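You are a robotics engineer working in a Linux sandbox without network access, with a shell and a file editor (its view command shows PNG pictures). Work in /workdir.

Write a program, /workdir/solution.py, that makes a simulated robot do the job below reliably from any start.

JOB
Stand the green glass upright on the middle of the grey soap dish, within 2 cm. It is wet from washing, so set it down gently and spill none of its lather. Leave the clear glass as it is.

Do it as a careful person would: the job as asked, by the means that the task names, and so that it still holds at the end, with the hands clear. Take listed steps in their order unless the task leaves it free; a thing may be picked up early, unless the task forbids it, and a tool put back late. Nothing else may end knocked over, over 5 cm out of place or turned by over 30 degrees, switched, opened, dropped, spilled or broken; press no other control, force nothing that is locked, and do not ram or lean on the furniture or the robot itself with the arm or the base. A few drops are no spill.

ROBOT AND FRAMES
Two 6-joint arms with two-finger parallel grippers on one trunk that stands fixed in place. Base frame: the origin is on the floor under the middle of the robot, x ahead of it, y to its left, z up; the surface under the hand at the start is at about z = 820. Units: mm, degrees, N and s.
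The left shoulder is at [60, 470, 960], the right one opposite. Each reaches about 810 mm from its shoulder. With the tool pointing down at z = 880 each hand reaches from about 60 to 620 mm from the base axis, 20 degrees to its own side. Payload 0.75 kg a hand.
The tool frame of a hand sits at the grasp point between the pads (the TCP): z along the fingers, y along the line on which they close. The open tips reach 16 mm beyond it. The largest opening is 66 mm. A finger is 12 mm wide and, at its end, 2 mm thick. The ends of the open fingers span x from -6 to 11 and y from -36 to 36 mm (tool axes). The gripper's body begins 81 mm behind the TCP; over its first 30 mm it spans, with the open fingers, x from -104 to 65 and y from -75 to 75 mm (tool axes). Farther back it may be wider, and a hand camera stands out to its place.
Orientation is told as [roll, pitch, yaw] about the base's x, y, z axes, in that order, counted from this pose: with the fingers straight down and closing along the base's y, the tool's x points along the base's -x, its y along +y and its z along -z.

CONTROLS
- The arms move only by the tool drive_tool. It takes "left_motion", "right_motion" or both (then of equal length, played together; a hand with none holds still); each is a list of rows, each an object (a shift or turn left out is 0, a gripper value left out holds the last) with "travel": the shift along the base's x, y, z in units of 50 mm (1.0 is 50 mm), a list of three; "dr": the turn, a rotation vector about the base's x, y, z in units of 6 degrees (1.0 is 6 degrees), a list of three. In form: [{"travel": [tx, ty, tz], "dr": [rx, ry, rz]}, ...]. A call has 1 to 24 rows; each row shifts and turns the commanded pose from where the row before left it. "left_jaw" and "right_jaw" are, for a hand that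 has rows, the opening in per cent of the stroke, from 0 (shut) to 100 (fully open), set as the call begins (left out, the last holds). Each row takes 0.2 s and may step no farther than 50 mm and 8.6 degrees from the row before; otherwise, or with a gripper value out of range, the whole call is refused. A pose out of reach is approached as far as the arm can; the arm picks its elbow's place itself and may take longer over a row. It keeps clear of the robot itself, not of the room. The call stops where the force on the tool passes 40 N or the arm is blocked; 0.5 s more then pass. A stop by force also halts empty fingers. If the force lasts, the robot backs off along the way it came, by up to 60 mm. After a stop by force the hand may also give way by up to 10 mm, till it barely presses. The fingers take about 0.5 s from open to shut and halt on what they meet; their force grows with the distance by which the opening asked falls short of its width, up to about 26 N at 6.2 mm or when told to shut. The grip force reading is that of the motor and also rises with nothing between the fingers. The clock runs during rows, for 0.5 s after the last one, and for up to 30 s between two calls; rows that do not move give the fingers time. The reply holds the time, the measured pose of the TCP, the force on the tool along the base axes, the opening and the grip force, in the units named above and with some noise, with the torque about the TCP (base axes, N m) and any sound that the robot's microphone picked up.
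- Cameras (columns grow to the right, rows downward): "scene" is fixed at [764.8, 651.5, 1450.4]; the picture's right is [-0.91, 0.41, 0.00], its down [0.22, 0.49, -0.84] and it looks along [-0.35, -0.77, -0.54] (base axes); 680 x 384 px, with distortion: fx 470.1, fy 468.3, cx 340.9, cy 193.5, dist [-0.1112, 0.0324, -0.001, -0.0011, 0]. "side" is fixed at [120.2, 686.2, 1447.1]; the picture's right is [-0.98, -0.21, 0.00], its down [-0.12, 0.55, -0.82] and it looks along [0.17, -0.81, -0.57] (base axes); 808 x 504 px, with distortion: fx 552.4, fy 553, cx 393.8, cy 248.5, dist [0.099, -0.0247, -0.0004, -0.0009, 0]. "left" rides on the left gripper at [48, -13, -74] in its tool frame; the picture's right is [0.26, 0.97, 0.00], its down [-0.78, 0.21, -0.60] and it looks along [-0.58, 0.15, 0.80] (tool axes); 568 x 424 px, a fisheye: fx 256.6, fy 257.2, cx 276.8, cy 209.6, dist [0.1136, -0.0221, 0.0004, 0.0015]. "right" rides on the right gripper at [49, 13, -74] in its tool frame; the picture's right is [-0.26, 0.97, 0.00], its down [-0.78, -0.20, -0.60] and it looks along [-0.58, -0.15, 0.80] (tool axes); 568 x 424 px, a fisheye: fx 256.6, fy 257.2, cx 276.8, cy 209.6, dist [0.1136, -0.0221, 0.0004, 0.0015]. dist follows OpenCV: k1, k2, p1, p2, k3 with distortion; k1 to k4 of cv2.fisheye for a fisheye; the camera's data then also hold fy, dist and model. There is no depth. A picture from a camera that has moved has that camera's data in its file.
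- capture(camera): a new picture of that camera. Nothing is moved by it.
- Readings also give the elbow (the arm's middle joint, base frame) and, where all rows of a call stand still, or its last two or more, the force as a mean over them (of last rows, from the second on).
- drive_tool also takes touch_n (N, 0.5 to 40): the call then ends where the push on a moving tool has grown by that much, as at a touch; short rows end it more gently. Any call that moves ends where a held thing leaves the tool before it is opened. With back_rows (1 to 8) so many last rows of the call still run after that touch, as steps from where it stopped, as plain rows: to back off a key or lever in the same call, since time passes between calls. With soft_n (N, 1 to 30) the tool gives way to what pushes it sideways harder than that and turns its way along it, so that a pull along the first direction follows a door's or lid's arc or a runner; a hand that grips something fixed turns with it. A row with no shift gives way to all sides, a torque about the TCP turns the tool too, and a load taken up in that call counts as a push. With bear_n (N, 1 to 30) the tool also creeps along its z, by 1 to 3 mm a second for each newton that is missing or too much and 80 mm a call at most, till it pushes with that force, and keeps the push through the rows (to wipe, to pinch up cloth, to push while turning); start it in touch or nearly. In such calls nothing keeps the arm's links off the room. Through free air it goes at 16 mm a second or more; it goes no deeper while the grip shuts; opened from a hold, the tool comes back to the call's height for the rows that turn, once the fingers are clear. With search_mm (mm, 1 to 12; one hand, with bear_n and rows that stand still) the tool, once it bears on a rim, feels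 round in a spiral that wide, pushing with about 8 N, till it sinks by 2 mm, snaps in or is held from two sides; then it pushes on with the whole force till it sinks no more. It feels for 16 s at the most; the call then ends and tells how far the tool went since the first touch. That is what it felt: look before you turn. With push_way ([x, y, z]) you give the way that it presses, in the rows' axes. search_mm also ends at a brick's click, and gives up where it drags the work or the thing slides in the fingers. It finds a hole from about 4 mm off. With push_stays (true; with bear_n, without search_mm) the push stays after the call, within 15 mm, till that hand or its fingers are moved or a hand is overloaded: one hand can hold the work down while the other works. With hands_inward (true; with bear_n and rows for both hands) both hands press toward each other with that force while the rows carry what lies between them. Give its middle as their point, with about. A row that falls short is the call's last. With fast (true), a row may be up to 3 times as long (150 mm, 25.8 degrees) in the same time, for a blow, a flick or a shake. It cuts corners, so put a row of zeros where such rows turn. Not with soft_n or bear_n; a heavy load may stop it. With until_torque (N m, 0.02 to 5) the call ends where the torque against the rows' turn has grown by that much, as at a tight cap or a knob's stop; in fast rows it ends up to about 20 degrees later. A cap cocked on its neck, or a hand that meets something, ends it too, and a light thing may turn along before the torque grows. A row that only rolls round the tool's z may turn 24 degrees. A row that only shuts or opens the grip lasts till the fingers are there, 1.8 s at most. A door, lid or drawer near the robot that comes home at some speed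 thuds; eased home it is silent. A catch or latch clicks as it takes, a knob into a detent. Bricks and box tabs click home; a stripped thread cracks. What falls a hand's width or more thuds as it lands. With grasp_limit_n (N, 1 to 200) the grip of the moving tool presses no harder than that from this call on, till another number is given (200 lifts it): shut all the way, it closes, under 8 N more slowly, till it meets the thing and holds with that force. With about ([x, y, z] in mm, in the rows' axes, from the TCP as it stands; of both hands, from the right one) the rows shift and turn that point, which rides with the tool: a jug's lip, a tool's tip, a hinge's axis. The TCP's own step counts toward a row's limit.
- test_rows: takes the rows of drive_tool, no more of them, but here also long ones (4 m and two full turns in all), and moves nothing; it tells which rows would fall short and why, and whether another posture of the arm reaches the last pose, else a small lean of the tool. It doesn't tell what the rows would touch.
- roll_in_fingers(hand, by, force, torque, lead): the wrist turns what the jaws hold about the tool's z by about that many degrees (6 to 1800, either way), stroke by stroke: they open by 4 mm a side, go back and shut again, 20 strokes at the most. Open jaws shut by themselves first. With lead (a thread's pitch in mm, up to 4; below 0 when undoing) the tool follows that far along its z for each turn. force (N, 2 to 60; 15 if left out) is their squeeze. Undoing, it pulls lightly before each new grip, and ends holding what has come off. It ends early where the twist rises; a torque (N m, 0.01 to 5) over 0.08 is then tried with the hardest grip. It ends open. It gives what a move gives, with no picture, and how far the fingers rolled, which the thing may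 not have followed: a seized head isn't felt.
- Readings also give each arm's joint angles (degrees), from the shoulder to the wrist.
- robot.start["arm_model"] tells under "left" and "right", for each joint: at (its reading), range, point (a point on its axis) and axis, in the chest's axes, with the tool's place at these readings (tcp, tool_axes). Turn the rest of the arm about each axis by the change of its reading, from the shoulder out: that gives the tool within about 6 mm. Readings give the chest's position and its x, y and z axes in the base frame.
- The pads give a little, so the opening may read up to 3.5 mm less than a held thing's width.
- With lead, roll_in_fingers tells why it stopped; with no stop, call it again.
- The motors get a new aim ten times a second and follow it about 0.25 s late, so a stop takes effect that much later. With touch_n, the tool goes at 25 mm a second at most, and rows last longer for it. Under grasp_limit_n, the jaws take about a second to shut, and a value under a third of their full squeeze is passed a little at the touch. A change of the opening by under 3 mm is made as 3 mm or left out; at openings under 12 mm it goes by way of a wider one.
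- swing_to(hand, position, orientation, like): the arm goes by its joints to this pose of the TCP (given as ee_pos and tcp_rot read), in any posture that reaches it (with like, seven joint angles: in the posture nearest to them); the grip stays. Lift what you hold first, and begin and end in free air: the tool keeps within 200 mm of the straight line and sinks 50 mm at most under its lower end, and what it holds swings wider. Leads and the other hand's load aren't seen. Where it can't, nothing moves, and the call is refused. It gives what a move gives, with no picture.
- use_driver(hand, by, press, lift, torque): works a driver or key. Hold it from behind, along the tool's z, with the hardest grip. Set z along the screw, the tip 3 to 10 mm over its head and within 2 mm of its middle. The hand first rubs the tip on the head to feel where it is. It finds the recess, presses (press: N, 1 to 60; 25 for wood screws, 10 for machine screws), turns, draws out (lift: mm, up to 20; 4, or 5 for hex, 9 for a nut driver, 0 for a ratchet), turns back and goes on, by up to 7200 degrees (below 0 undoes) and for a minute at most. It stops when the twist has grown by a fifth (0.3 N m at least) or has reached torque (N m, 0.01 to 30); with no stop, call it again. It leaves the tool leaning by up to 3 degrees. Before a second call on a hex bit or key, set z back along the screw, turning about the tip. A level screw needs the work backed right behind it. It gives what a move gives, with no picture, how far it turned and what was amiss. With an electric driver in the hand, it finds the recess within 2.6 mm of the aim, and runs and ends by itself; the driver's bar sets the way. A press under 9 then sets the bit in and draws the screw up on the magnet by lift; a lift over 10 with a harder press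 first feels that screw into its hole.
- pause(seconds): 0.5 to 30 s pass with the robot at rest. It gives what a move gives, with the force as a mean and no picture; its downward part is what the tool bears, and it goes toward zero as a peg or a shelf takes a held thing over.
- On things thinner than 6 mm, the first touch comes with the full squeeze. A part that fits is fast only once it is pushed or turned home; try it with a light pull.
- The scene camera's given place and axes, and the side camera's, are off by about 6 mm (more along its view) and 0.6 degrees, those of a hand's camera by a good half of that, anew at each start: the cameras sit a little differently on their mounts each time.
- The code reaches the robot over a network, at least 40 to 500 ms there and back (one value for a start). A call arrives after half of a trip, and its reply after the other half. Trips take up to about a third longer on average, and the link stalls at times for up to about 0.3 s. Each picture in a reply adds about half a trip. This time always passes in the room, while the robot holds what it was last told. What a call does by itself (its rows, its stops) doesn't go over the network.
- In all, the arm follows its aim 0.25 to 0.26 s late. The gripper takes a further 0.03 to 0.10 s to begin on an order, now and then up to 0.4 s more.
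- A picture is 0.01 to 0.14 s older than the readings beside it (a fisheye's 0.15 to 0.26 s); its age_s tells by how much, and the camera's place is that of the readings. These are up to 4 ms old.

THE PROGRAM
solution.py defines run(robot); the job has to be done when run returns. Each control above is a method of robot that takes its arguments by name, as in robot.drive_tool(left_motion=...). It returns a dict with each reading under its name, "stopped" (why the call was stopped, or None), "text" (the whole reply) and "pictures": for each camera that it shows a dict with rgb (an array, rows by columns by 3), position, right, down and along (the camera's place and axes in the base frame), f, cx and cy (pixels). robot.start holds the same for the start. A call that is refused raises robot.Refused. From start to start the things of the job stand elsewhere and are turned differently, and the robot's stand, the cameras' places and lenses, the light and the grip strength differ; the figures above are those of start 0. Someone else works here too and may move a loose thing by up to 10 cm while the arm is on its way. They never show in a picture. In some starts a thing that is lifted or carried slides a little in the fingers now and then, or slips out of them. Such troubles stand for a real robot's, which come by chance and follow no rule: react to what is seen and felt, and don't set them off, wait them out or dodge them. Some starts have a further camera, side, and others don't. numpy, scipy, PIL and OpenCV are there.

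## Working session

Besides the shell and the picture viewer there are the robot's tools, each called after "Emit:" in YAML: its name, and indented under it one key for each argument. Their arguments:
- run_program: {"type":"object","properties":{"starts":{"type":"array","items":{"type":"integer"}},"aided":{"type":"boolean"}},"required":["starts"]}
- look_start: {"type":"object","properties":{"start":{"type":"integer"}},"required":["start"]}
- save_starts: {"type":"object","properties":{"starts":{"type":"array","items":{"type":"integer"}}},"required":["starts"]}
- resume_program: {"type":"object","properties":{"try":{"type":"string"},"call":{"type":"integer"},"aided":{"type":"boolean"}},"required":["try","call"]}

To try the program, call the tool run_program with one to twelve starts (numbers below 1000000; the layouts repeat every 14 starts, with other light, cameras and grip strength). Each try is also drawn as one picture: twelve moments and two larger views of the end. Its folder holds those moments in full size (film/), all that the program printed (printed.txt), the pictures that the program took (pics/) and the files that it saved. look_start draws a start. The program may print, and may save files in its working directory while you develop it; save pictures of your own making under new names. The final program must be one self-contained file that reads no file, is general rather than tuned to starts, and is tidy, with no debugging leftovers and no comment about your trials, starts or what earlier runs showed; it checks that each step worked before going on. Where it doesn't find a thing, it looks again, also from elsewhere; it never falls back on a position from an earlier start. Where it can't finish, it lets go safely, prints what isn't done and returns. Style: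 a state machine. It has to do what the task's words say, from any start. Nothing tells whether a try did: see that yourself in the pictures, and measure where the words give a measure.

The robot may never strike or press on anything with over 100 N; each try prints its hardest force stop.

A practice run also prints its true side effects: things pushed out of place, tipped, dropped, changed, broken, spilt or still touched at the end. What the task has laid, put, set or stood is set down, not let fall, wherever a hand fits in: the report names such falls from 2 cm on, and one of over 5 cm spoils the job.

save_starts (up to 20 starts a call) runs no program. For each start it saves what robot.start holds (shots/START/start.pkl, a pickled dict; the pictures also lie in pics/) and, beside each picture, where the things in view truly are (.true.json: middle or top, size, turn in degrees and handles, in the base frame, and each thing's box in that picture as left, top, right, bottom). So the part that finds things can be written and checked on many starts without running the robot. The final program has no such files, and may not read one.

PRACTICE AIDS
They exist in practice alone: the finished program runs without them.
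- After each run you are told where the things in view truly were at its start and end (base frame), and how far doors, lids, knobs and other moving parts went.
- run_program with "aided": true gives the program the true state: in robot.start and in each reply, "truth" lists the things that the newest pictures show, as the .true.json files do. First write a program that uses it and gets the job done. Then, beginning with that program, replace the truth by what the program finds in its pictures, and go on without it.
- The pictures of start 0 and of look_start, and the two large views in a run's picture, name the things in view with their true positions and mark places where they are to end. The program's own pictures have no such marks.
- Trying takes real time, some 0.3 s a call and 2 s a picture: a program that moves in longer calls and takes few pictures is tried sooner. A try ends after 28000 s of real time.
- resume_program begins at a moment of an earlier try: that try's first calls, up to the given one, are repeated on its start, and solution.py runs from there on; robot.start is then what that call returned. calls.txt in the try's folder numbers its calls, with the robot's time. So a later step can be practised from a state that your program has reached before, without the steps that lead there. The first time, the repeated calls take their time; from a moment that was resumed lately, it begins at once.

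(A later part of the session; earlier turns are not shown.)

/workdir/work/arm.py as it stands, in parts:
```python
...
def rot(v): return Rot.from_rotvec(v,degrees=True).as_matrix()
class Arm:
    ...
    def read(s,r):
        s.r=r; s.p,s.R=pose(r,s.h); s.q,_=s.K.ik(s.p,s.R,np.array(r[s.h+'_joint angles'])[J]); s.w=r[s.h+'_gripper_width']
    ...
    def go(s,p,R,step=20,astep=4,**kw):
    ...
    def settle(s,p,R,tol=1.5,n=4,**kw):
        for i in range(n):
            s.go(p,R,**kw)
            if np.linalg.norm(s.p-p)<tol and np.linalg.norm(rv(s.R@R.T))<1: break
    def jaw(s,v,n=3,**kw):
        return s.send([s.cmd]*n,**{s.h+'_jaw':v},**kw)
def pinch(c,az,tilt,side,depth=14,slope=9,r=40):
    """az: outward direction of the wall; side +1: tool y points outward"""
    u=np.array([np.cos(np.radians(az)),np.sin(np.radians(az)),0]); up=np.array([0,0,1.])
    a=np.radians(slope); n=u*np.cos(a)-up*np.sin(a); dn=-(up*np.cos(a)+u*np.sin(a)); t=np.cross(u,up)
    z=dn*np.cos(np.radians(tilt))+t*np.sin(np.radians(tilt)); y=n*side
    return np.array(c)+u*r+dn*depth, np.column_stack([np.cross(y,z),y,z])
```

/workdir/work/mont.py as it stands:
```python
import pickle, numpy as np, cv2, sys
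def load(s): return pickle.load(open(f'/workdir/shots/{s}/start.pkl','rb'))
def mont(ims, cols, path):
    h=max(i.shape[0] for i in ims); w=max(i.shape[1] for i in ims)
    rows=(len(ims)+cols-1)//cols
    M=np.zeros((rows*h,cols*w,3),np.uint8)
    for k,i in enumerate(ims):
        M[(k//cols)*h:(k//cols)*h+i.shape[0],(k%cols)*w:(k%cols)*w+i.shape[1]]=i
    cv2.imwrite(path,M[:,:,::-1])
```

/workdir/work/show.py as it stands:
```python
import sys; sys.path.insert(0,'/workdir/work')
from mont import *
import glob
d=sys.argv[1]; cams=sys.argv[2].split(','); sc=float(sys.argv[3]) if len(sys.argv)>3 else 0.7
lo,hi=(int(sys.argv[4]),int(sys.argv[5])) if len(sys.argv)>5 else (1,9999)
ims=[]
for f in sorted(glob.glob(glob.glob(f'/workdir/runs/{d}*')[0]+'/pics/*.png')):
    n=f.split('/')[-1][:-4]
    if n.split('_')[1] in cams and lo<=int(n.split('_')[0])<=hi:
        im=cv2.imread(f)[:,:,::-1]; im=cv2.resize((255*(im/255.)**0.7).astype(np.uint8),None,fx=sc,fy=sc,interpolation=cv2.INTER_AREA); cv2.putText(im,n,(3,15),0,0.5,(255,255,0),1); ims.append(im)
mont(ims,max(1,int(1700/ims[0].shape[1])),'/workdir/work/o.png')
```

```bash
cd /workdir; python3 work/show.py 006_start5 right 0.49; cat runs/006_start5/calls.txt | tr '\n' ';' | cut -c1-1800
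```

```text
1 1.0 s drive_tool;2 5.8 s drive_tool;3 6.6 s drive_tool;4 7.3 s drive_tool;5 9.1 s drive_tool;6 9.9 s drive_tool;7 9.9 s capture;8 11.9 s drive_tool;9 12.0 s capture;10 13.8 s drive_tool;11 14.8 s drive_tool;12 14.8 s capture;13 19.4 s pause;14 19.5 s capture;15 24.1 s pause;16 24.2 s capture;17 28.8 s pause;18 28.8 s capture;19 31.7 s drive_tool;20 34.1 s drive_tool;21 34.1 s capture;22 36.4 s drive_tool;23 36.4 s capture;24 37.7 s drive_tool;25 40.7 s drive_tool;26 41.5 s drive_tool;27 42.2 s drive_tool;28 43.2 s drive_tool;29 45.0 s drive_tool;30 45.0 s capture;31 47.1 s drive_tool;32 47.1 s capture;33 48.9 s drive_tool;34 49.9 s drive_tool;35 50.0 s capture;36 54.6 s pause;37 54.7 s capture;38 59.3 s pause;39 59.3 s capture;40 63.9 s pause;41 64.0 s capture;42 67.4 s drive_tool;43 69.4 s drive_tool;44 69.5 s capture;45 71.5 s drive_tool;46 71.6 s capture;47 73.7 s drive_tool;48 75.5 s drive_tool;49 76.2 s drive_tool;50 77.0 s drive_tool;51 78.8 s drive_tool;52 79.5 s drive_tool;53 80.3 s drive_tool;54 80.4 s capture;55 82.4 s drive_tool;56 82.5 s capture;57 84.1 s drive_tool;58 85.0 s drive_tool;59 85.1 s capture;60 89.7 s pause;61 89.8 s capture;62 94.4 s pause;63 94.5 s capture;64 99.1 s pause;65 99.1 s capture;66 102.5 s drive_tool;67 104.5 s drive_tool;68 104.6 s capture;69 106.6 s drive_tool;70 106.7 s capture;
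```

View /workdir/work/o.png

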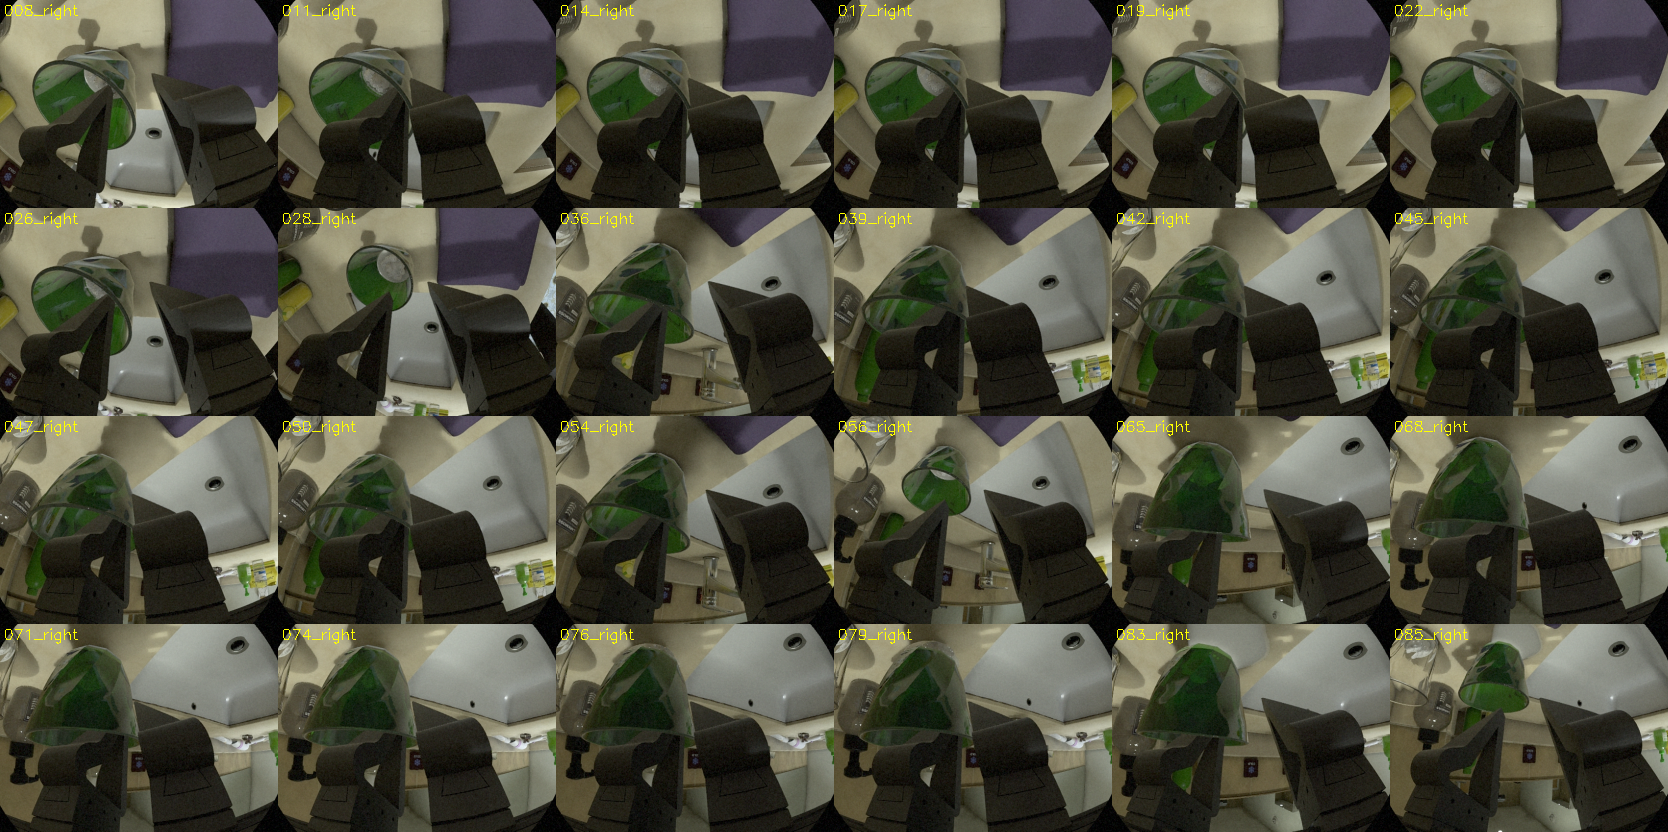

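View /workdir/runs/006_start5/film.png

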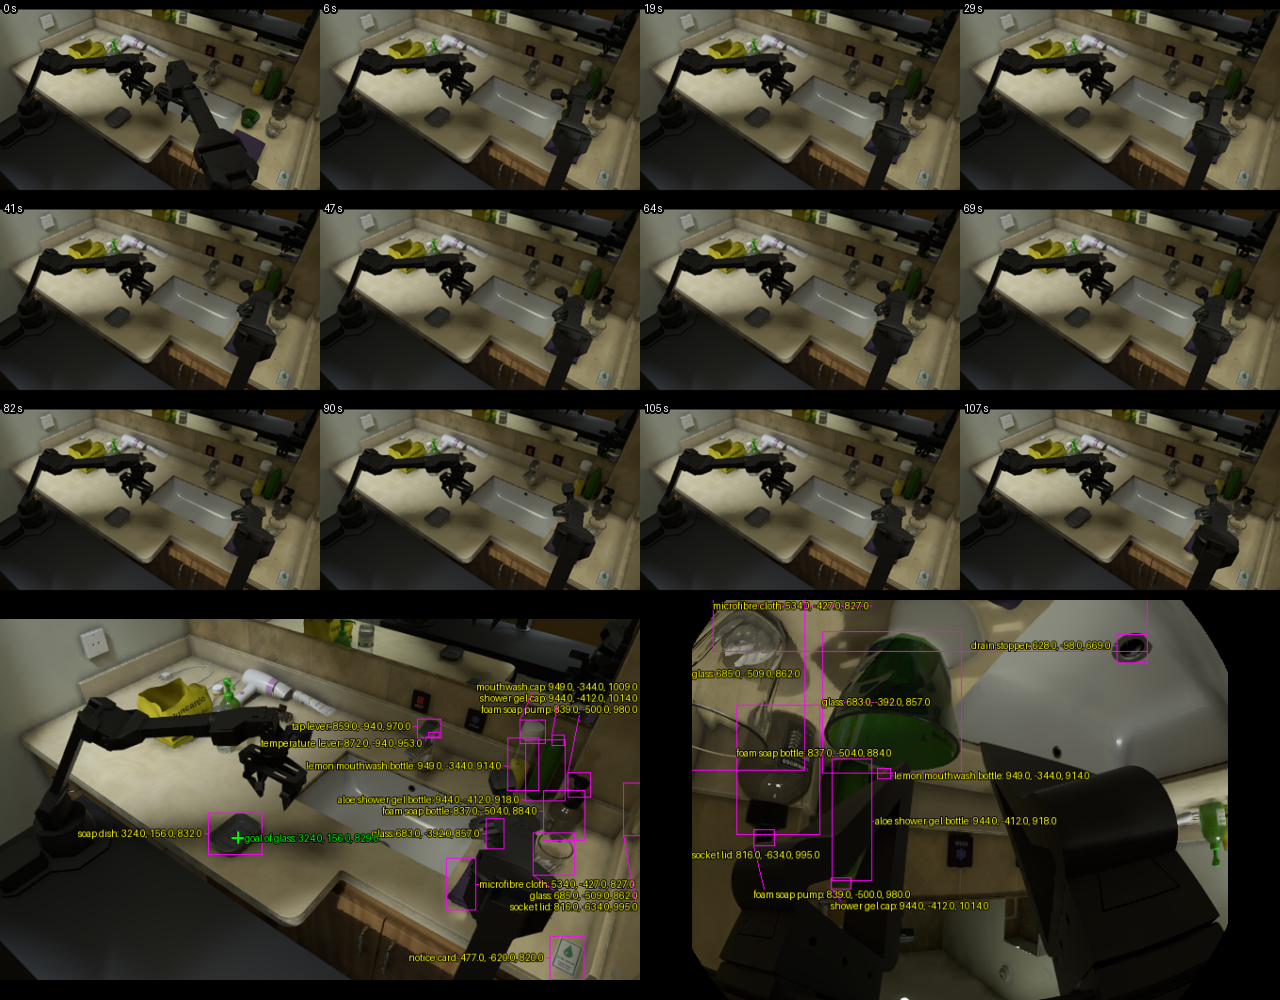

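```bash
cd /workdir; python3 -c "
import sys,glob; sys.path.insert(0,'work')
from mont import *
ims=[]
for d in ['runs/006_start5','runs/006_start12']:
    fs=sorted(glob.glob(d+'/pics/*_right.png'))[1:]
    for f in fs[-9:]:
        im=cv2.imread(f)[:150,50:350,::-1]; im=cv2.resize((255*(im/255.)**0.7).astype(np.uint8),None,fx=1.8,fy=1.8,interpolation=cv2.INTER_CUBIC); cv2.putText(im,f[5:],(3,15),0,0.5,(255,255,0),1); ims.append(im)
mont(ims,3,'work/o.png')
"
```

```text
(no output)
```

View /workdir/work/o.png

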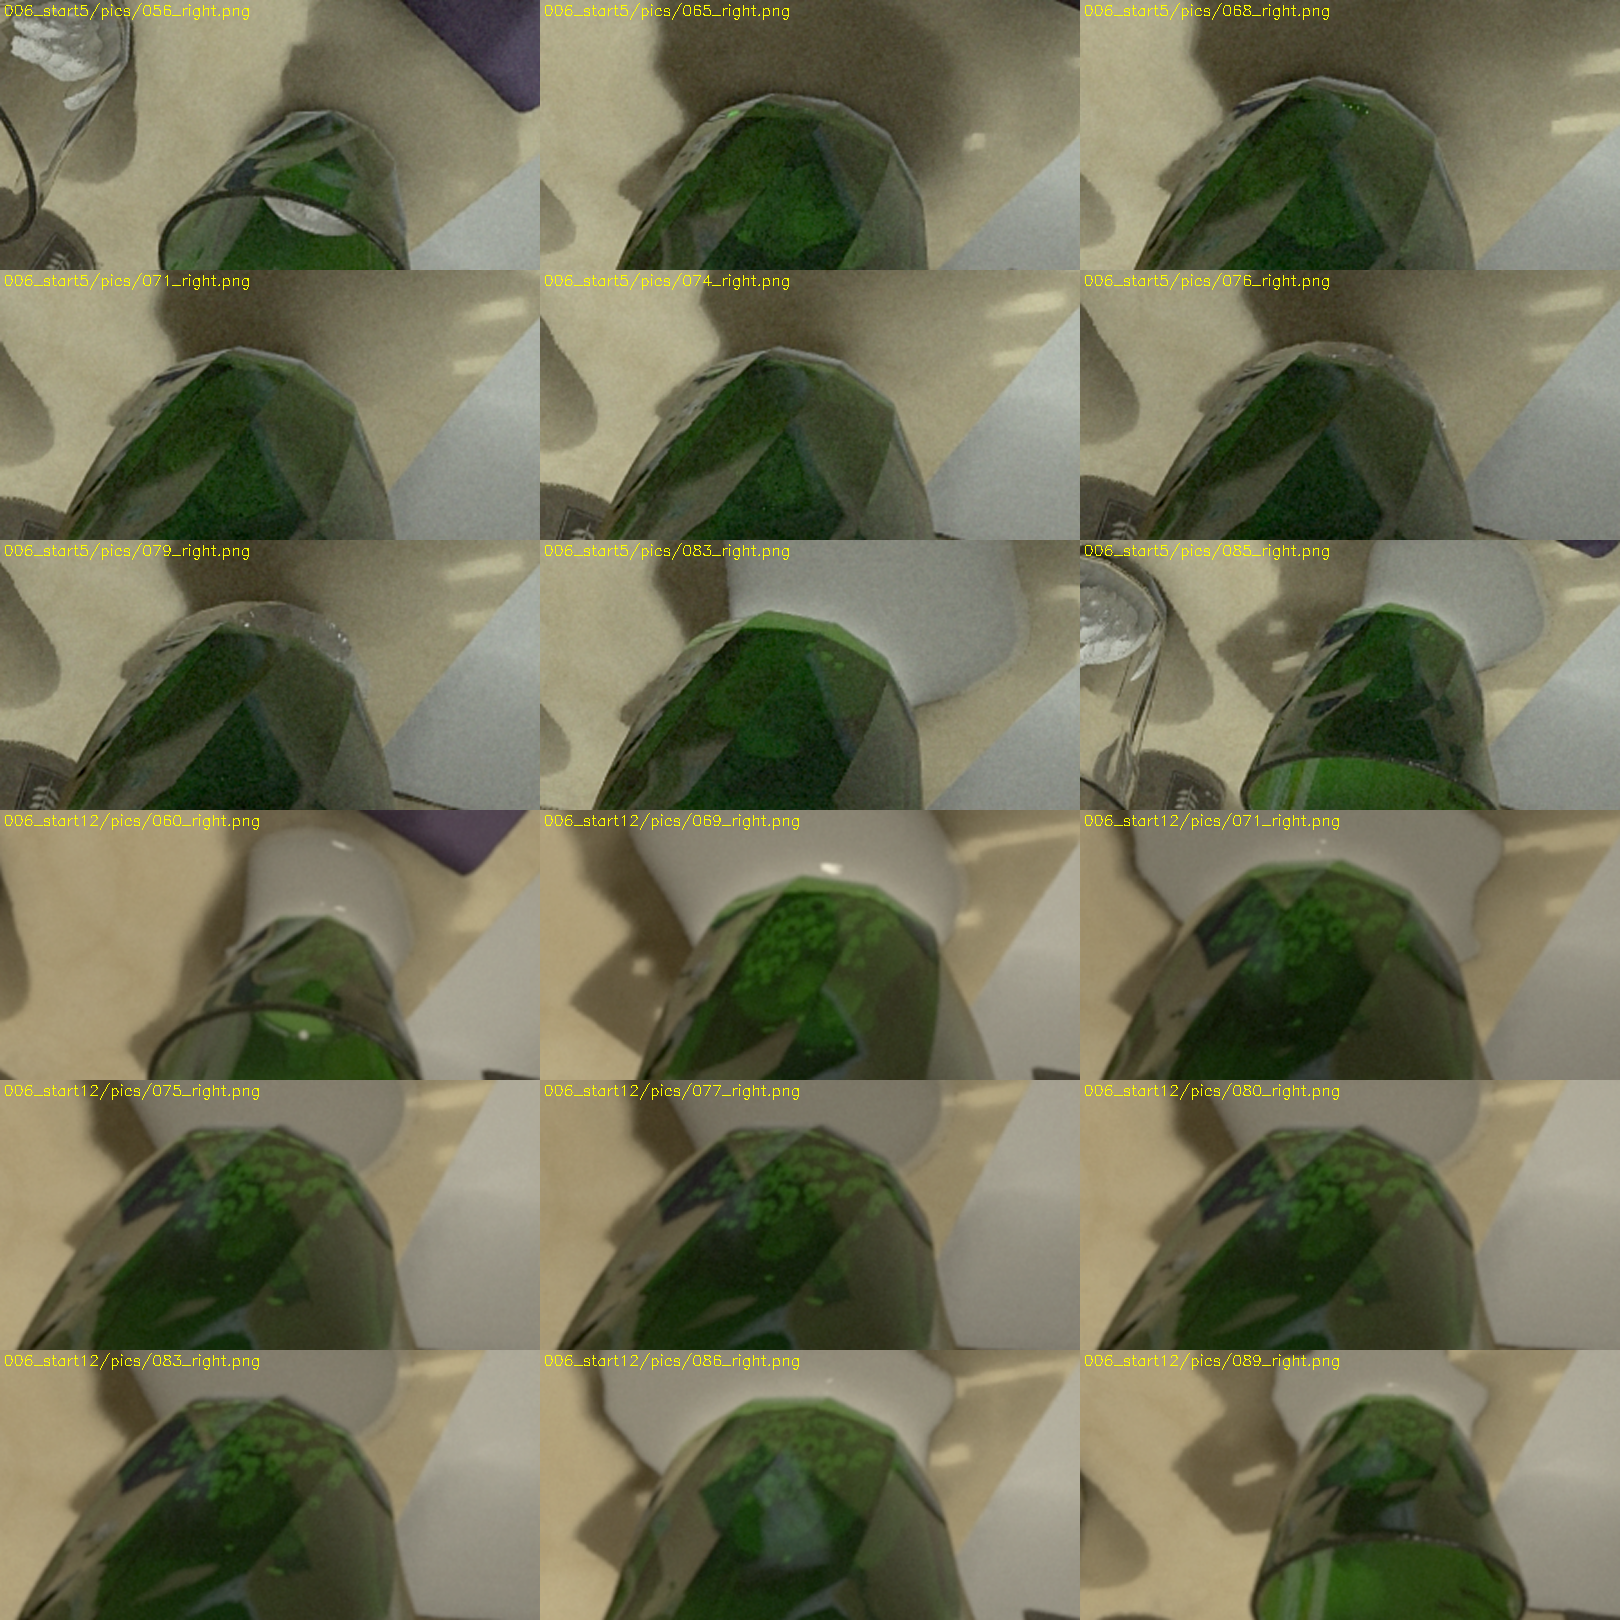

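```bash
cd /workdir; python3 -c "
import sys,glob; sys.path.insert(0,'work')
from mont import *
ims=[]
for d in ['runs/006_start12']:
    fs=sorted(glob.glob(d+'/pics/*_right.png'))[1:]
    for f in fs[:16]:
        im=cv2.imread(f)[30:260,40:340,::-1]; im=cv2.resize((255*(im/255.)**0.7).astype(np.uint8),None,fx=1.35,fy=1.35,interpolation=cv2.INTER_CUBIC); cv2.putText(im,f[5:],(3,15),0,0.5,(255,255,0),1); ims.append(im)
mont(ims,4,'work/o.png')
log=pickle.load(open('runs/006_start12/log.pkl','rb'))[1]
print([t for t in log[-1][3]['truth'] if t['name']=='glass'])
print(set(k for l in log for k in l[3].keys()))
"
```

```text
[{'name': 'glass', 'centre': [667.0, -383.0, 857.0], 'size': [86.0, 84.0, 75.0], 'yaw': -128.0, 'tilt': 0, 'foot_top_z': [820.0, 895.0]}, {'name': 'glass', 'centre': [684.0, -533.0, 862.0], 'size': [80.0, 78.0, 84.0], 'yaw': -90.0, 'tilt': 0, 'foot_top_z': [820.0, 904.0]}]
{'left_joint angles', 'left_tcp_rot', 'left_mean force', 'left_contact_force', 'time_s', 'right_tcp_rot', 'right_ee_pos', 'chest axes', 'truth', 'right_contact_force', 'left_gripper_force', 'right_ft_torque', 'stopped', 'text', 'left_elbow', 'pictures', 'chest position', 'left_gripper_width', 'right_elbow', 'left_ee_pos', 'right_gripper_width', 'left_ft_torque', 'taken', 'right_mean force', 'right_gripper_force', "right joints allow a turn about the tool's z of", 'right_joint angles'}
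```

View /workdir/work/o.png

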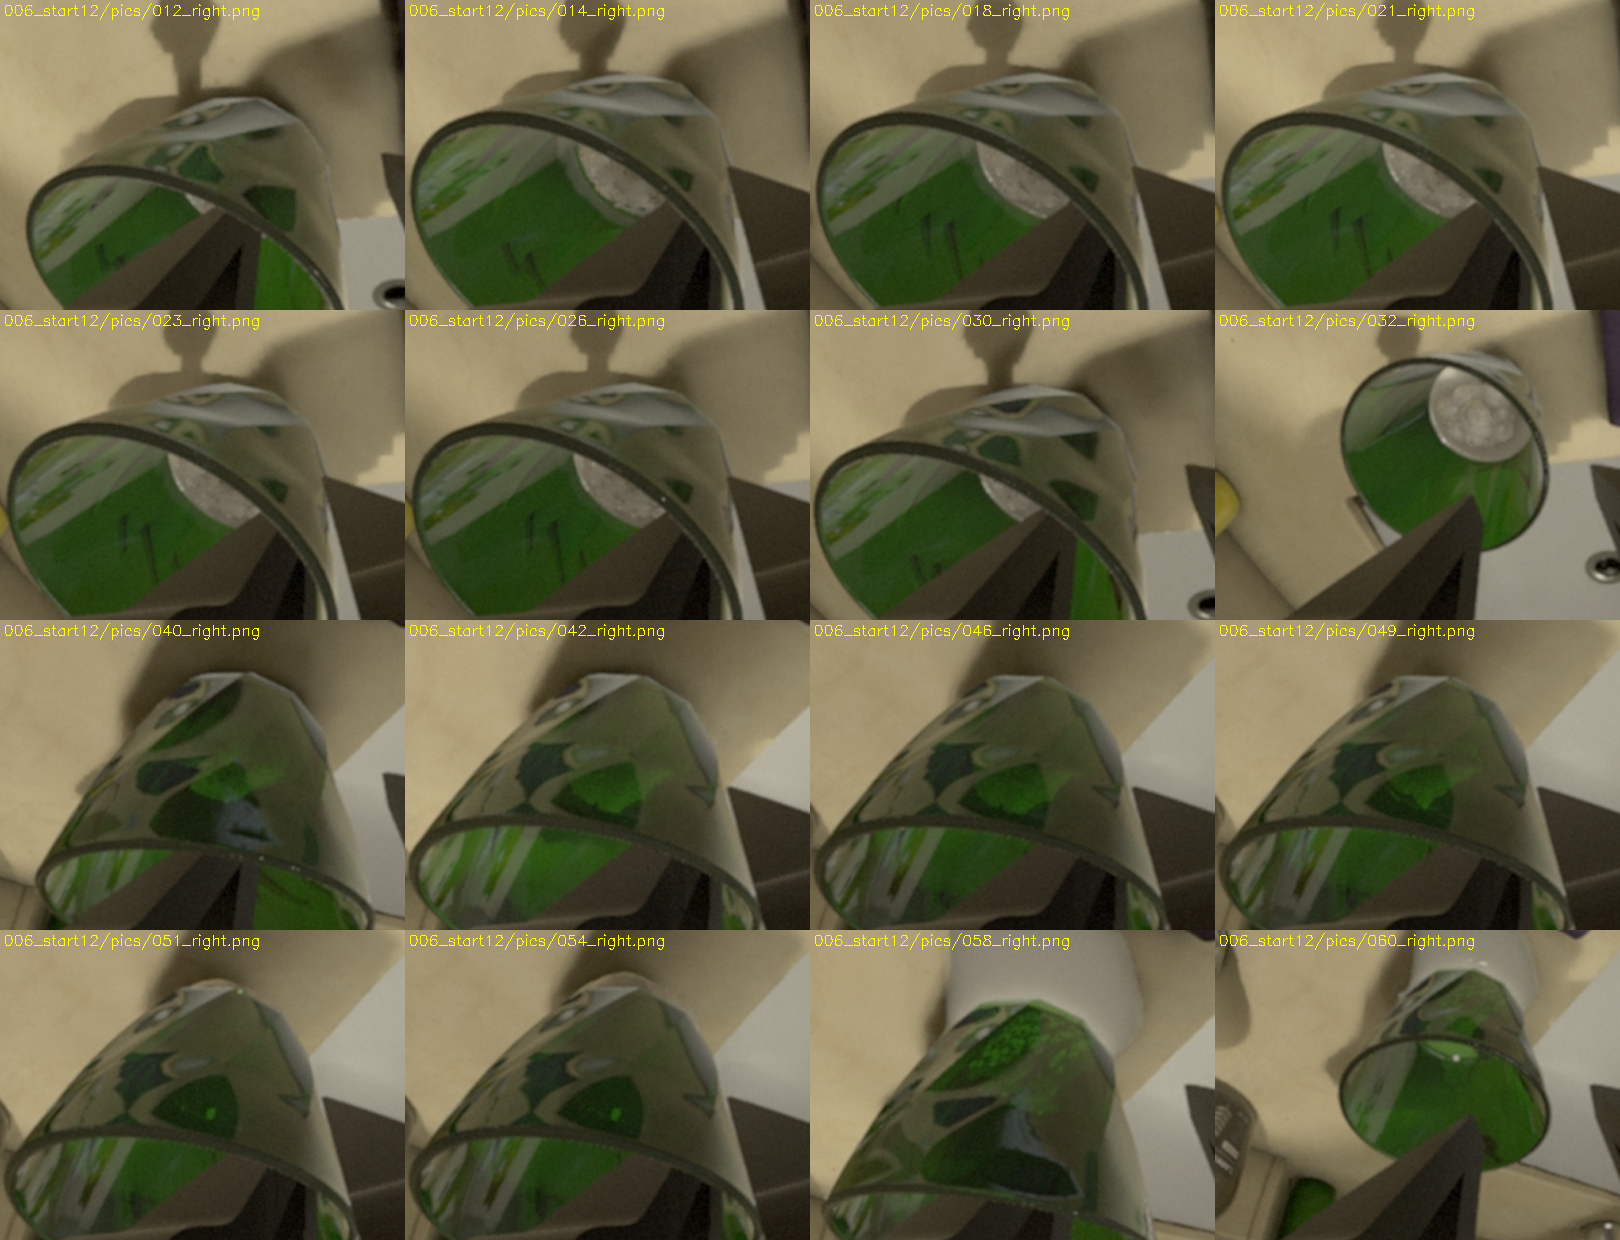

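```bash
cd /workdir; cat work/kin.py work/arm.py > solution.py; cat >> solution.py <<'E'
import pickle, cv2
def run(robot):
    log=[]; Z=np.array([0,0,1.])
    A={h:Arm(robot,h,log) for h in ('left','right')}
    a=A['right']
    def cap(c,tag=''):
        r=robot.capture(camera=c); log.append(('cap',c,{h:(a.p,a.R,a.w) for h,a in A.items()},r))
        for t in r['truth']:
            if t['name']=='glass' and t['size'][2]==75:
                G[:]=t['centre']; print('  ',tag,'t',a.r['time_s'],t['centre'],'tilt',t['tilt'],'in hand',np.round(a.R.T@(G-a.p)),'w',a.w,a.r['right_gripper_force'])
        return r
    G=np.array([t for t in robot.start['truth'] if t['name']=='glass' and t['size'][2]==75][0]['centre'])
    key=int(G[0])
    try:
        p,R=pinch([G[0],G[1],895],188,0,1,r=38,depth=22,slope=10)
        a.jaw(55,1)
        a.settle(p-R[:,2]*60,R)
        a.settle(p,R,step=10)
        a.jaw(0,6); cap('right','shut')
        a.settle(p+25*Z,R,step=5,n=2); cap('right','up')
        if key==671:
            for k in range(7):
                a.read(robot.pause(seconds=25)); cap('right','hold')
        else:
            w={667:[0,12,0],673:[0,-25,0]}[key]
            a.go(p+35*Z,rot(w)@R,astep=3); cap('right','tilted')
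            for k in (1,2,3,5,10,20):
                a.read(robot.pause(seconds=k)); cap('right','hold')
    finally:
        pickle.dump((robot.start,log),open('log.pkl','wb'))
E
```

```text
(no output)
```

Emit:
run_program:
  starts: [5,12,8]
  aided: true

```text
start 5: the program ran to its end; ended at 196 s after 27 calls; force stops 0; side effects: glass green is still touched; picture: runs/007_start5/film.png
truly, at the start (base frame, mm): glass middle [671.0, -386.0, 857.0], turned 28.0 degrees; soap dish middle [324.0, 156.0, 832.0], turned 178.0 degrees; microfibre cloth middle [534.0, -427.0, 827.0], its own corners [[467.0, -348.0, 821.0], [465.0, -361.0, 823.0], [461.0, -359.0, 827.0], [472.0, -351.0, 831.0]], 27% lying open
truly, at the end (base frame, mm): glass middle [675.0, -385.0, 907.0], turned 25.0 degrees; soap dish middle [324.0, 156.0, 832.0], turned 178.0 degrees; microfibre cloth middle [534.0, -427.0, 827.0], its own corners [[467.0, -348.0, 821.0], [465.0, -361.0, 823.0], [461.0, -359.0, 827.0], [472.0, -351.0, 831.0]], 27% lying open; glass middle [685.0, -509.0, 862.0], turned -90.0 degrees; foam soap bottle middle [837.0, -504.0, 884.0], turned -134.0 degrees; foam soap pump middle [839.0, -500.0, 980.0], slid to -0.0 (shut 0.0, open 15.0); notice card middle [477.0, -620.0, 820.0], turned -90.0 degrees; aloe shower gel bottle middle [944.0, -412.0, 918.0], turned -178.0 degrees; socket lid middle [816.0, -634.0, 995.0], turned to -0.0 degrees (shut 0.0, open 100.0); lemon mouthwash bottle middle [949.0, -344.0, 914.0], turned -118.0 degrees; shower gel cap middle [944.0, -412.0, 1014.0], turned -178.0 degrees; mouthwash cap middle [949.0, -344.0, 1009.0], turned -118.0 degrees; tap lever middle [859.0, -94.0, 970.0],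 turned to -0.0 degrees (shut 0.0, open 25.0); temperature lever middle [872.0, -94.0, 953.0], turned to -3.0 degrees (shut -45.0, open 45.0); drain stopper middle [628.0, -98.0, 669.0], turned to 90.0 degrees (shut 0.0, open 90.0)
truly, parts that move: foam soap pump slides from 0 (shut) to 15 (open) mm: -0 at the start, -0 to -0 on the way, -0 at the end; socket lid turns from 0 (shut) to 100 (open) degrees: -0 at the start, -0 to -0 on the way, -0 at the end; tap lever turns from 0 (shut) to 25 (open) degrees: -0 at the start, -0 to -0 on the way, -0 at the end; drain stopper turns from 0 (shut) to 90 (open) degrees: 90 at the start, 90 to 90 on the way, 90 at the end; temperature lever turns from -45 (shut) to 45 (open) degrees: -3 at the start, -3 to -3 on the way, -3 at the end
   shut t 13.8 [673.0, -387.0, 859.0] tilt 3 in hand [  2. -35.  16.] w 2.9 33.6
   up t 16.4 [675.0, -386.0, 889.0] tilt 4 in hand [  1. -35.  17.] w 2.9 33.0
   hold t 42.1 [674.0, -385.0, 896.0] tilt 5 in hand [  2. -35.  16.] w 2.9 32.7
   hold t 67.8 [675.0, -385.0, 900.0] tilt 5 in hand [  2. -35.  16.] w 2.9 32.9
   hold t 93.4 [675.0, -385.0, 903.0] tilt 5 in hand [  2. -35.  16.] w 2.9 33.2
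   hold t 119.1 [675.0, -385.0, 905.0] tilt 5 in hand [  2. -35.  16.] w 2.9 32.8
   hold t 144.8 [675.0, -385.0, 906.0] tilt 6 in hand [  2. -35.  16.] w 2.9 33.5
   hold t 170.4 [675.0, -385.0, 906.0] tilt 6 in hand [  2. -35.  16.] w 2.9 32.7
   hold t 196.1 [675.0, -385.0, 907.0] tilt 6 in hand [  2. -35.  16.] w 2.9 33.7

start 12: the program ran to its end; ended at 67 s after 27 calls; force stops 0; side effects: glass green is still touched; picture: runs/007_start12/film.png
truly, at the start (base frame, mm): glass middle [667.0, -365.0, 857.0], turned -92.0 degrees; soap dish middle [297.0, 150.0, 832.0], turned -27.0 degrees; microfibre cloth middle [534.0, -427.0, 827.0], its own corners [[467.0, -348.0, 821.0], [465.0, -361.0, 823.0], [461.0, -359.0, 827.0], [472.0, -351.0, 831.0]], 27% lying open
truly, at the end (base frame, mm): glass middle [670.0, -372.0, 881.0], turned -100.0 degrees; soap dish middle [297.0, 150.0, 832.0], turned -27.0 degrees; microfibre cloth middle [534.0, -427.0, 827.0], its own corners [[467.0, -348.0, 821.0], [465.0, -361.0, 823.0], [461.0, -359.0, 827.0], [472.0, -351.0, 831.0]], 27% lying open; glass middle [684.0, -533.0, 862.0], turned -90.0 degrees; foam soap bottle middle [837.0, -528.0, 884.0], turned -134.0 degrees; foam soap pump middle [839.0, -524.0, 980.0], slid to -0.0 (shut 0.0, open 15.0); notice card middle [477.0, -620.0, 820.0], turned -90.0 degrees; lemon mouthwash bottle middle [949.0, -368.0, 914.0], turned -118.0 degrees; aloe shower gel bottle middle [944.0, -436.0, 918.0], turned -178.0 degrees; mouthwash cap middle [949.0, -368.0, 1009.0], turned -118.0 degrees; socket lid middle [816.0, -634.0, 995.0], turned to -0.0 degrees (shut 0.0, open 100.0); shower gel cap middle [944.0, -436.0, 1014.0], turned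 -178.0 degrees; tap lever middle [859.0, -94.0, 970.0], turned to -0.0 degrees (shut 0.0, open 25.0); drain stopper middle [628.0, -98.0, 669.0], turned to 90.0 degrees (shut 0.0, open 90.0); temperature lever middle [872.0, -94.0, 953.0], turned to -3.0 degrees (shut -45.0, open 45.0)
truly, parts that move: foam soap pump slides from 0 (shut) to 15 (open) mm: -0 at the start, -0 to -0 on the way, -0 at the end; socket lid turns from 0 (shut) to 100 (open) degrees: -0 at the start, -0 to -0 on the way, -0 at the end; tap lever turns from 0 (shut) to 25 (open) degrees: -0 at the start, -0 to -0 on the way, -0 at the end; drain stopper turns from 0 (shut) to 90 (open) degrees: 90 at the start, 90 to 90 on the way, 90 at the end; temperature lever turns from -45 (shut) to 45 (open) degrees: -3 at the start, -3 to -3 on the way, -3 at the end
   shut t 15.7 [673.0, -371.0, 859.0] tilt 2 in hand [  9. -34.  23.] w 3.9 32.7
   up t 17.7 [671.0, -372.0, 881.0] tilt 2 in hand [  7. -34.  24.] w 3.9 33.3
   tilted t 19.7 [671.0, -371.0, 887.0] tilt 11 in hand [  7. -33.  25.] w 3.9 32.7
   hold t 21.7 [671.0, -371.0, 887.0] tilt 11 in hand [  6. -34.  24.] w 3.9 32.9
   hold t 24.7 [671.0, -371.0, 886.0] tilt 11 in hand [  6. -34.  24.] w 3.9 32.5
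   hold t 28.7 [671.0, -371.0, 886.0] tilt 11 in hand [  6. -34.  24.] w 3.9 32.7
   hold t 34.6 [671.0, -371.0, 885.0] tilt 11 in hand [  6. -35.  24.] w 3.9 33.5
   hold t 45.6 [671.0, -372.0, 883.0] tilt 11 in hand [  7. -35.  24.] w 3.9 32.2
   hold t 66.6 [670.0, -372.0, 881.0] tilt 11 in hand [  6. -34.  23.] w 3.9 33.1

start 8: the program ran to its end; ended at 69 s after 26 calls; force stops 0; side effects: glass green is still touched; picture: runs/007_start8/film.png
truly, at the start (base frame, mm): glass middle [673.0, -403.0, 857.0], turned 102.0 degrees; soap dish middle [327.0, 234.0, 832.0], turned 24.0 degrees; microfibre cloth middle [534.0, -427.0, 827.0], its own corners [[467.0, -348.0, 821.0], [465.0, -361.0, 823.0], [461.0, -359.0, 827.0], [472.0, -351.0, 831.0]], 27% lying open
truly, at the end (base frame, mm): glass middle [674.0, -403.0, 924.0], turned 97.0 degrees; soap dish middle [327.0, 234.0, 832.0], turned 24.0 degrees; glass middle [685.0, -514.0, 862.0], turned -90.0 degrees; microfibre cloth middle [534.0, -427.0, 827.0], its own corners [[467.0, -348.0, 821.0], [465.0, -361.0, 823.0], [461.0, -359.0, 827.0], [472.0, -351.0, 831.0]], 27% lying open; foam soap bottle middle [837.0, -509.0, 884.0], turned -134.0 degrees; foam soap pump middle [839.0, -505.0, 980.0], slid to -0.0 (shut 0.0, open 15.0); notice card middle [477.0, -620.0, 820.0], turned -90.0 degrees; socket lid middle [816.0, -634.0, 995.0], turned to -0.0 degrees (shut 0.0, open 100.0); aloe shower gel bottle middle [944.0, -417.0, 918.0], turned -178.0 degrees; lemon mouthwash bottle middle [949.0, -349.0, 914.0], turned -118.0 degrees; shower gel cap middle [944.0, -417.0, 1014.0], turned -178.0 degrees; mouthwash cap middle [949.0, -349.0, 1009.0], turned -118.0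 degrees; tap lever middle [859.0, -94.0, 970.0], turned to -0.0 degrees (shut 0.0, open 25.0); temperature lever middle [872.0, -94.0, 953.0], turned to -3.0 degrees (shut -45.0, open 45.0); drain stopper middle [628.0, -98.0, 669.0], turned to 90.0 degrees (shut 0.0, open 90.0)
truly, parts that move: foam soap pump slides from 0 (shut) to 15 (open) mm: -0 at the start, -0 to -0 on the way, -0 at the end; socket lid turns from 0 (shut) to 100 (open) degrees: -0 at the start, -0 to -0 on the way, -0 at the end; tap lever turns from 0 (shut) to 25 (open) degrees: -0 at the start, -0 to -0 on the way, -0 at the end; drain stopper turns from 0 (shut) to 90 (open) degrees: 90 at the start, 90 to 90 on the way, 90 at the end; temperature lever turns from -45 (shut) to 45 (open) degrees: -3 at the start, -3 to -3 on the way, -3 at the end
   shut t 14.5 [676.0, -406.0, 858.0] tilt 1 in hand [  3. -33.  22.] w 2.4 25.8
   up t 17.8 [676.0, -407.0, 882.0] tilt 1 in hand [  4. -33.  22.] w 2.4 25.8
   tilted t 20.8 [675.0, -405.0, 914.0] tilt 26 in hand [  5. -34.  22.] w 2.4 26.1
   hold t 23.0 [674.0, -405.0, 914.0] tilt 26 in hand [  6. -33.  22.] w 2.4 26.0
   hold t 26.3 [674.0, -404.0, 915.0] tilt 26 in hand [  5. -34.  22.] w 2.4 25.8
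   hold t 30.5 [674.0, -404.0, 916.0] tilt 26 in hand [  6. -34.  22.] w 2.4 26.2
   hold t 36.6 [674.0, -404.0, 918.0] tilt 26 in hand [  5. -34.  22.] w 2.4 26.4
   hold t 47.8 [674.0, -404.0, 920.0] tilt 26 in hand [  6. -34.  22.] w 2.4 25.2
   hold t 68.9 [674.0, -403.0, 924.0] tilt 27 in hand [  5. -34.  22.] w 2.4 25.3
```

```bash
cd /workdir; python3 -c "
import sys,glob; sys.path.insert(0,'work')
from mont import *
ims=[]
for d in ['runs/007_start5','runs/007_start12','runs/007_start8']:
    fs=sorted(glob.glob(d+'/pics/*_right.png'))[1:]
    for f in [fs[i] for i in (0,1,2,3,5,8)]:
        im=cv2.imread(f)[90:230,120:260,::-1]; im=cv2.resize((255*(im/255.)**0.7).astype(np.uint8),None,fx=2,fy=2,interpolation=cv2.INTER_CUBIC); cv2.putText(im,f[5:],(3,15),0,0.4,(255,255,0),1); ims.append(im)
mont(ims,6,'work/o.png')
"
```

```text
(no output)
```

View /workdir/work/o.png

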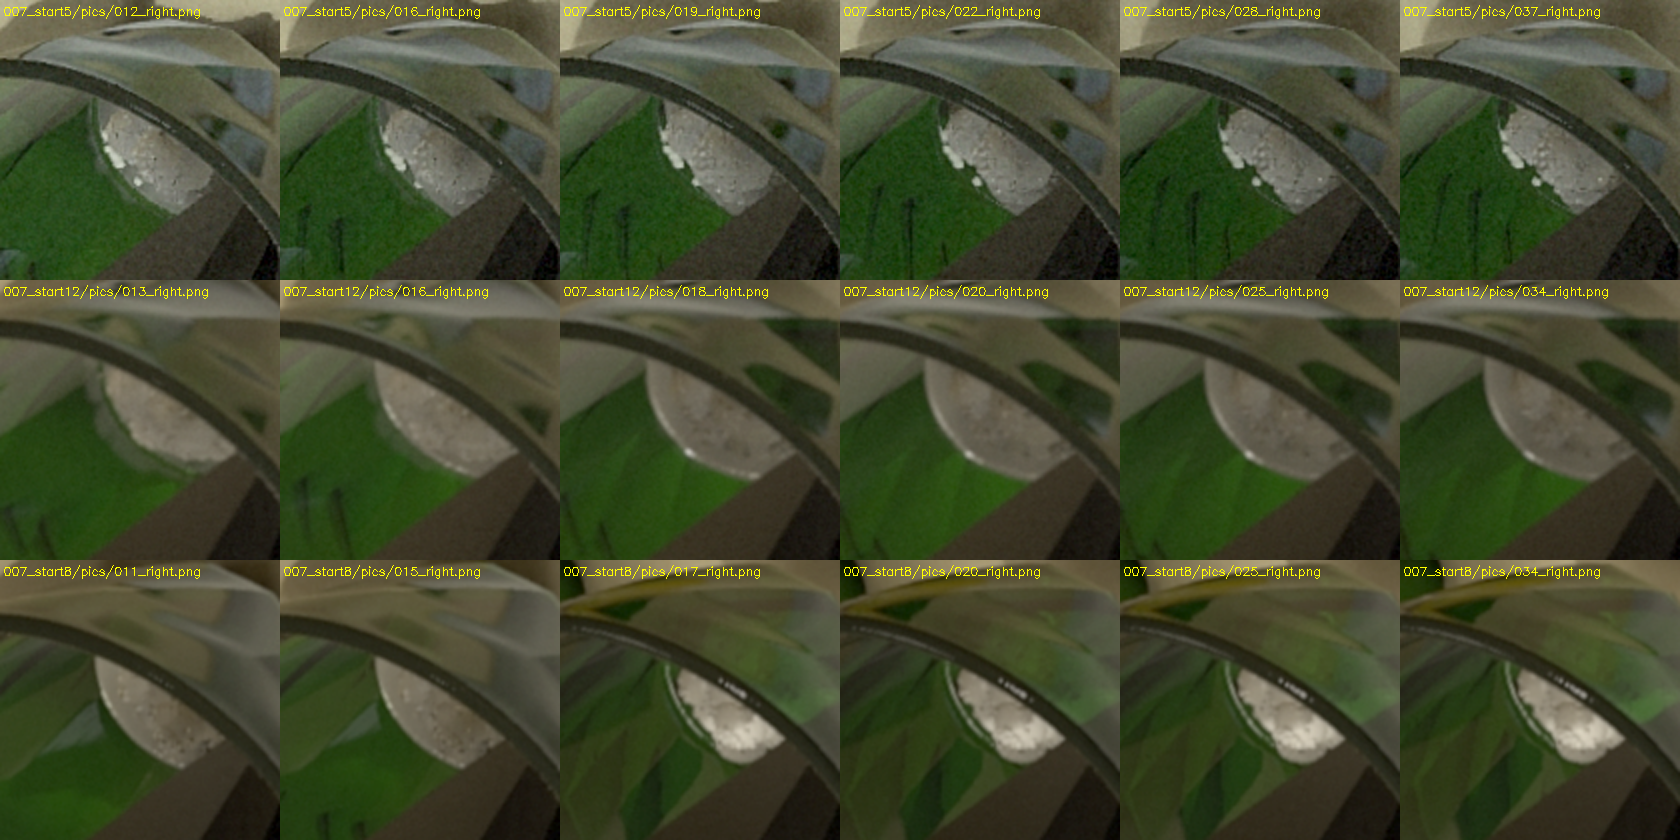

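```bash
cd /workdir; python3 -c "
import sys,glob; sys.path.insert(0,'work')
from mont import *
ims=[]
for d,ns in [('runs/006_start5',[68,71,74,76,79]),('runs/006_start12',[42,46,49,51,54])]:
    I=[cv2.GaussianBlur(cv2.imread(d+'/pics/%03d_right.png'%n).astype(np.float32),(0,0),0.8)[0:300,30:330] for n in ns]
    for k in range(4):
        im=np.clip(128+5*(I[k+1]-I[k]),0,255).astype(np.uint8)[:,:,::-1]; im=cv2.resize(im,None,fx=1.4,fy=1.4); cv2.putText(im,d[5:]+' %d-%d'%(ns[k],ns[k+1]),(3,15),0,0.5,(255,255,0),1); ims.append(im)
mont(ims,4,'work/o.png')
for d in ['runs/006_start5','runs/006_start12']:
    log=pickle.load(open(d+'/log.pkl','rb'))[1]
    print([l[3]['text'] for l in log if 'sound' in l[3]['text'] or 'hear' in l[3]['text']][:3])
"
```

```text
[]
[]
```

View /workdir/work/o.png

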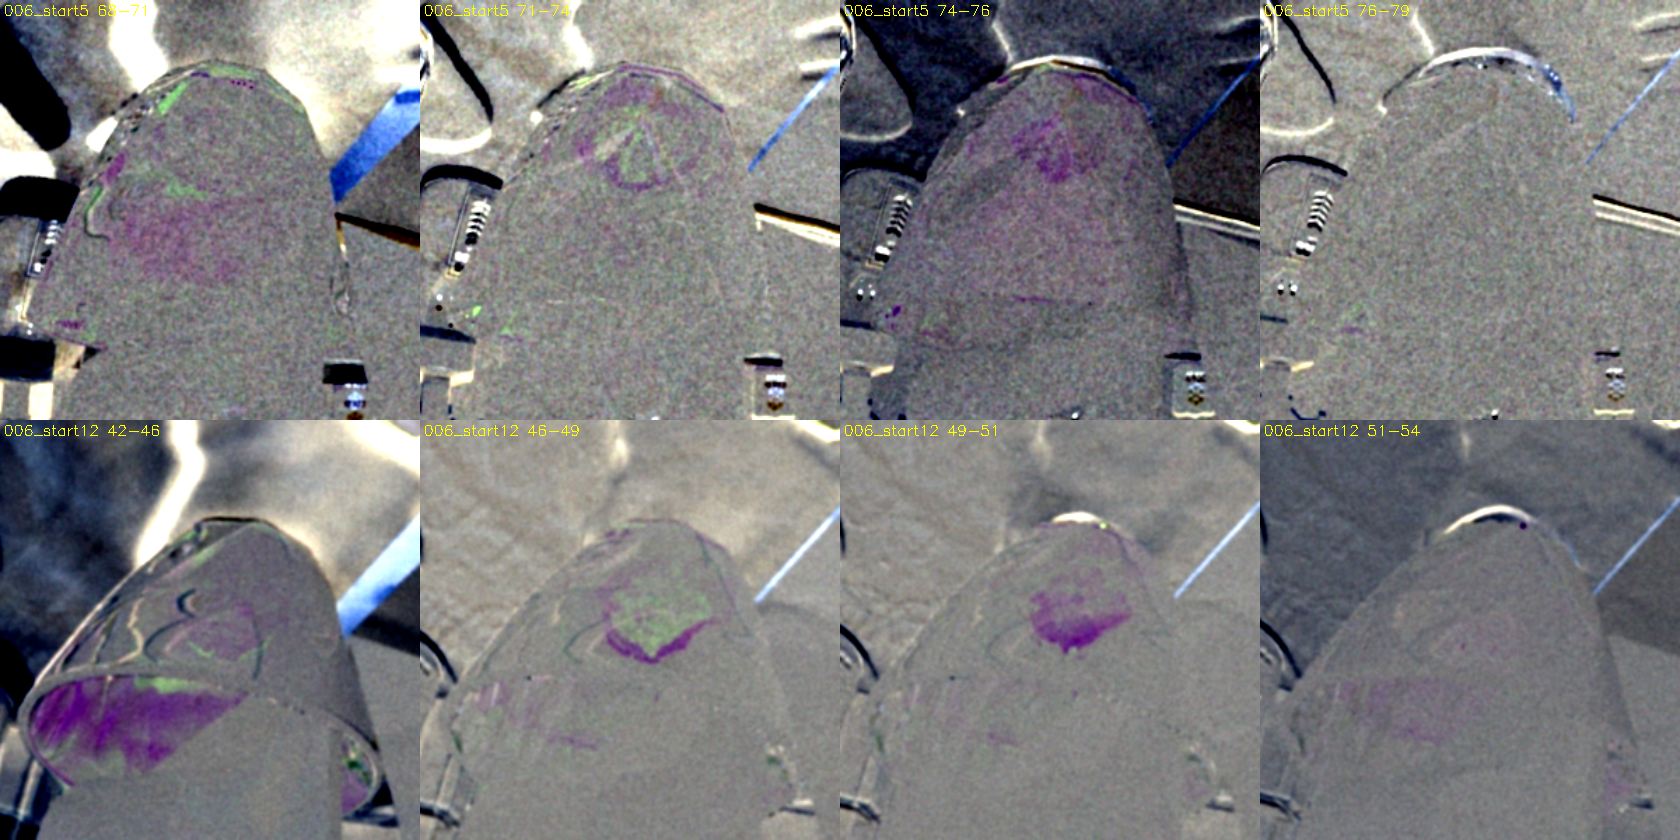

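```bash
cd /workdir; sed -n 22,48p runs/006_start12/calls.txt | tr '\n' ';'; cat > solution.py <<'E'
def run(robot):
    def show(tag):
        r=robot.capture(camera='right'); print(tag,[(t['centre'],t['tilt']) for t in r['truth'] if t['name']=='glass' and t['size'][2]==75])
    r=robot.drive_tool(right_motion=[{}]*6,right_jaw=0); print(r['right_gripper_width'],r['right_gripper_force'])
    for k in range(4):
        robot.pause(seconds=4); show('hold')
    r=robot.drive_tool(right_motion=[{}]*4,right_jaw=50)
E
```

```text
22 38.0 s drive_tool;23 39.7 s drive_tool;24 39.9 s capture;25 42.1 s drive_tool;26 42.3 s capture;27 43.9 s drive_tool;28 47.0 s drive_tool;29 48.0 s drive_tool;30 50.1 s drive_tool;31 51.0 s drive_tool;32 51.2 s capture;33 53.4 s drive_tool;34 53.6 s capture;35 55.4 s drive_tool;36 56.5 s drive_tool;37 56.7 s capture;38 61.5 s pause;39 61.7 s capture;40 66.5 s pause;41 66.7 s capture;42 71.5 s pause;43 71.7 s capture;44 75.1 s drive_tool;45 76.8 s drive_tool;46 77.0 s capture;47 79.5 s drive_tool;48 79.7 s capture;
```

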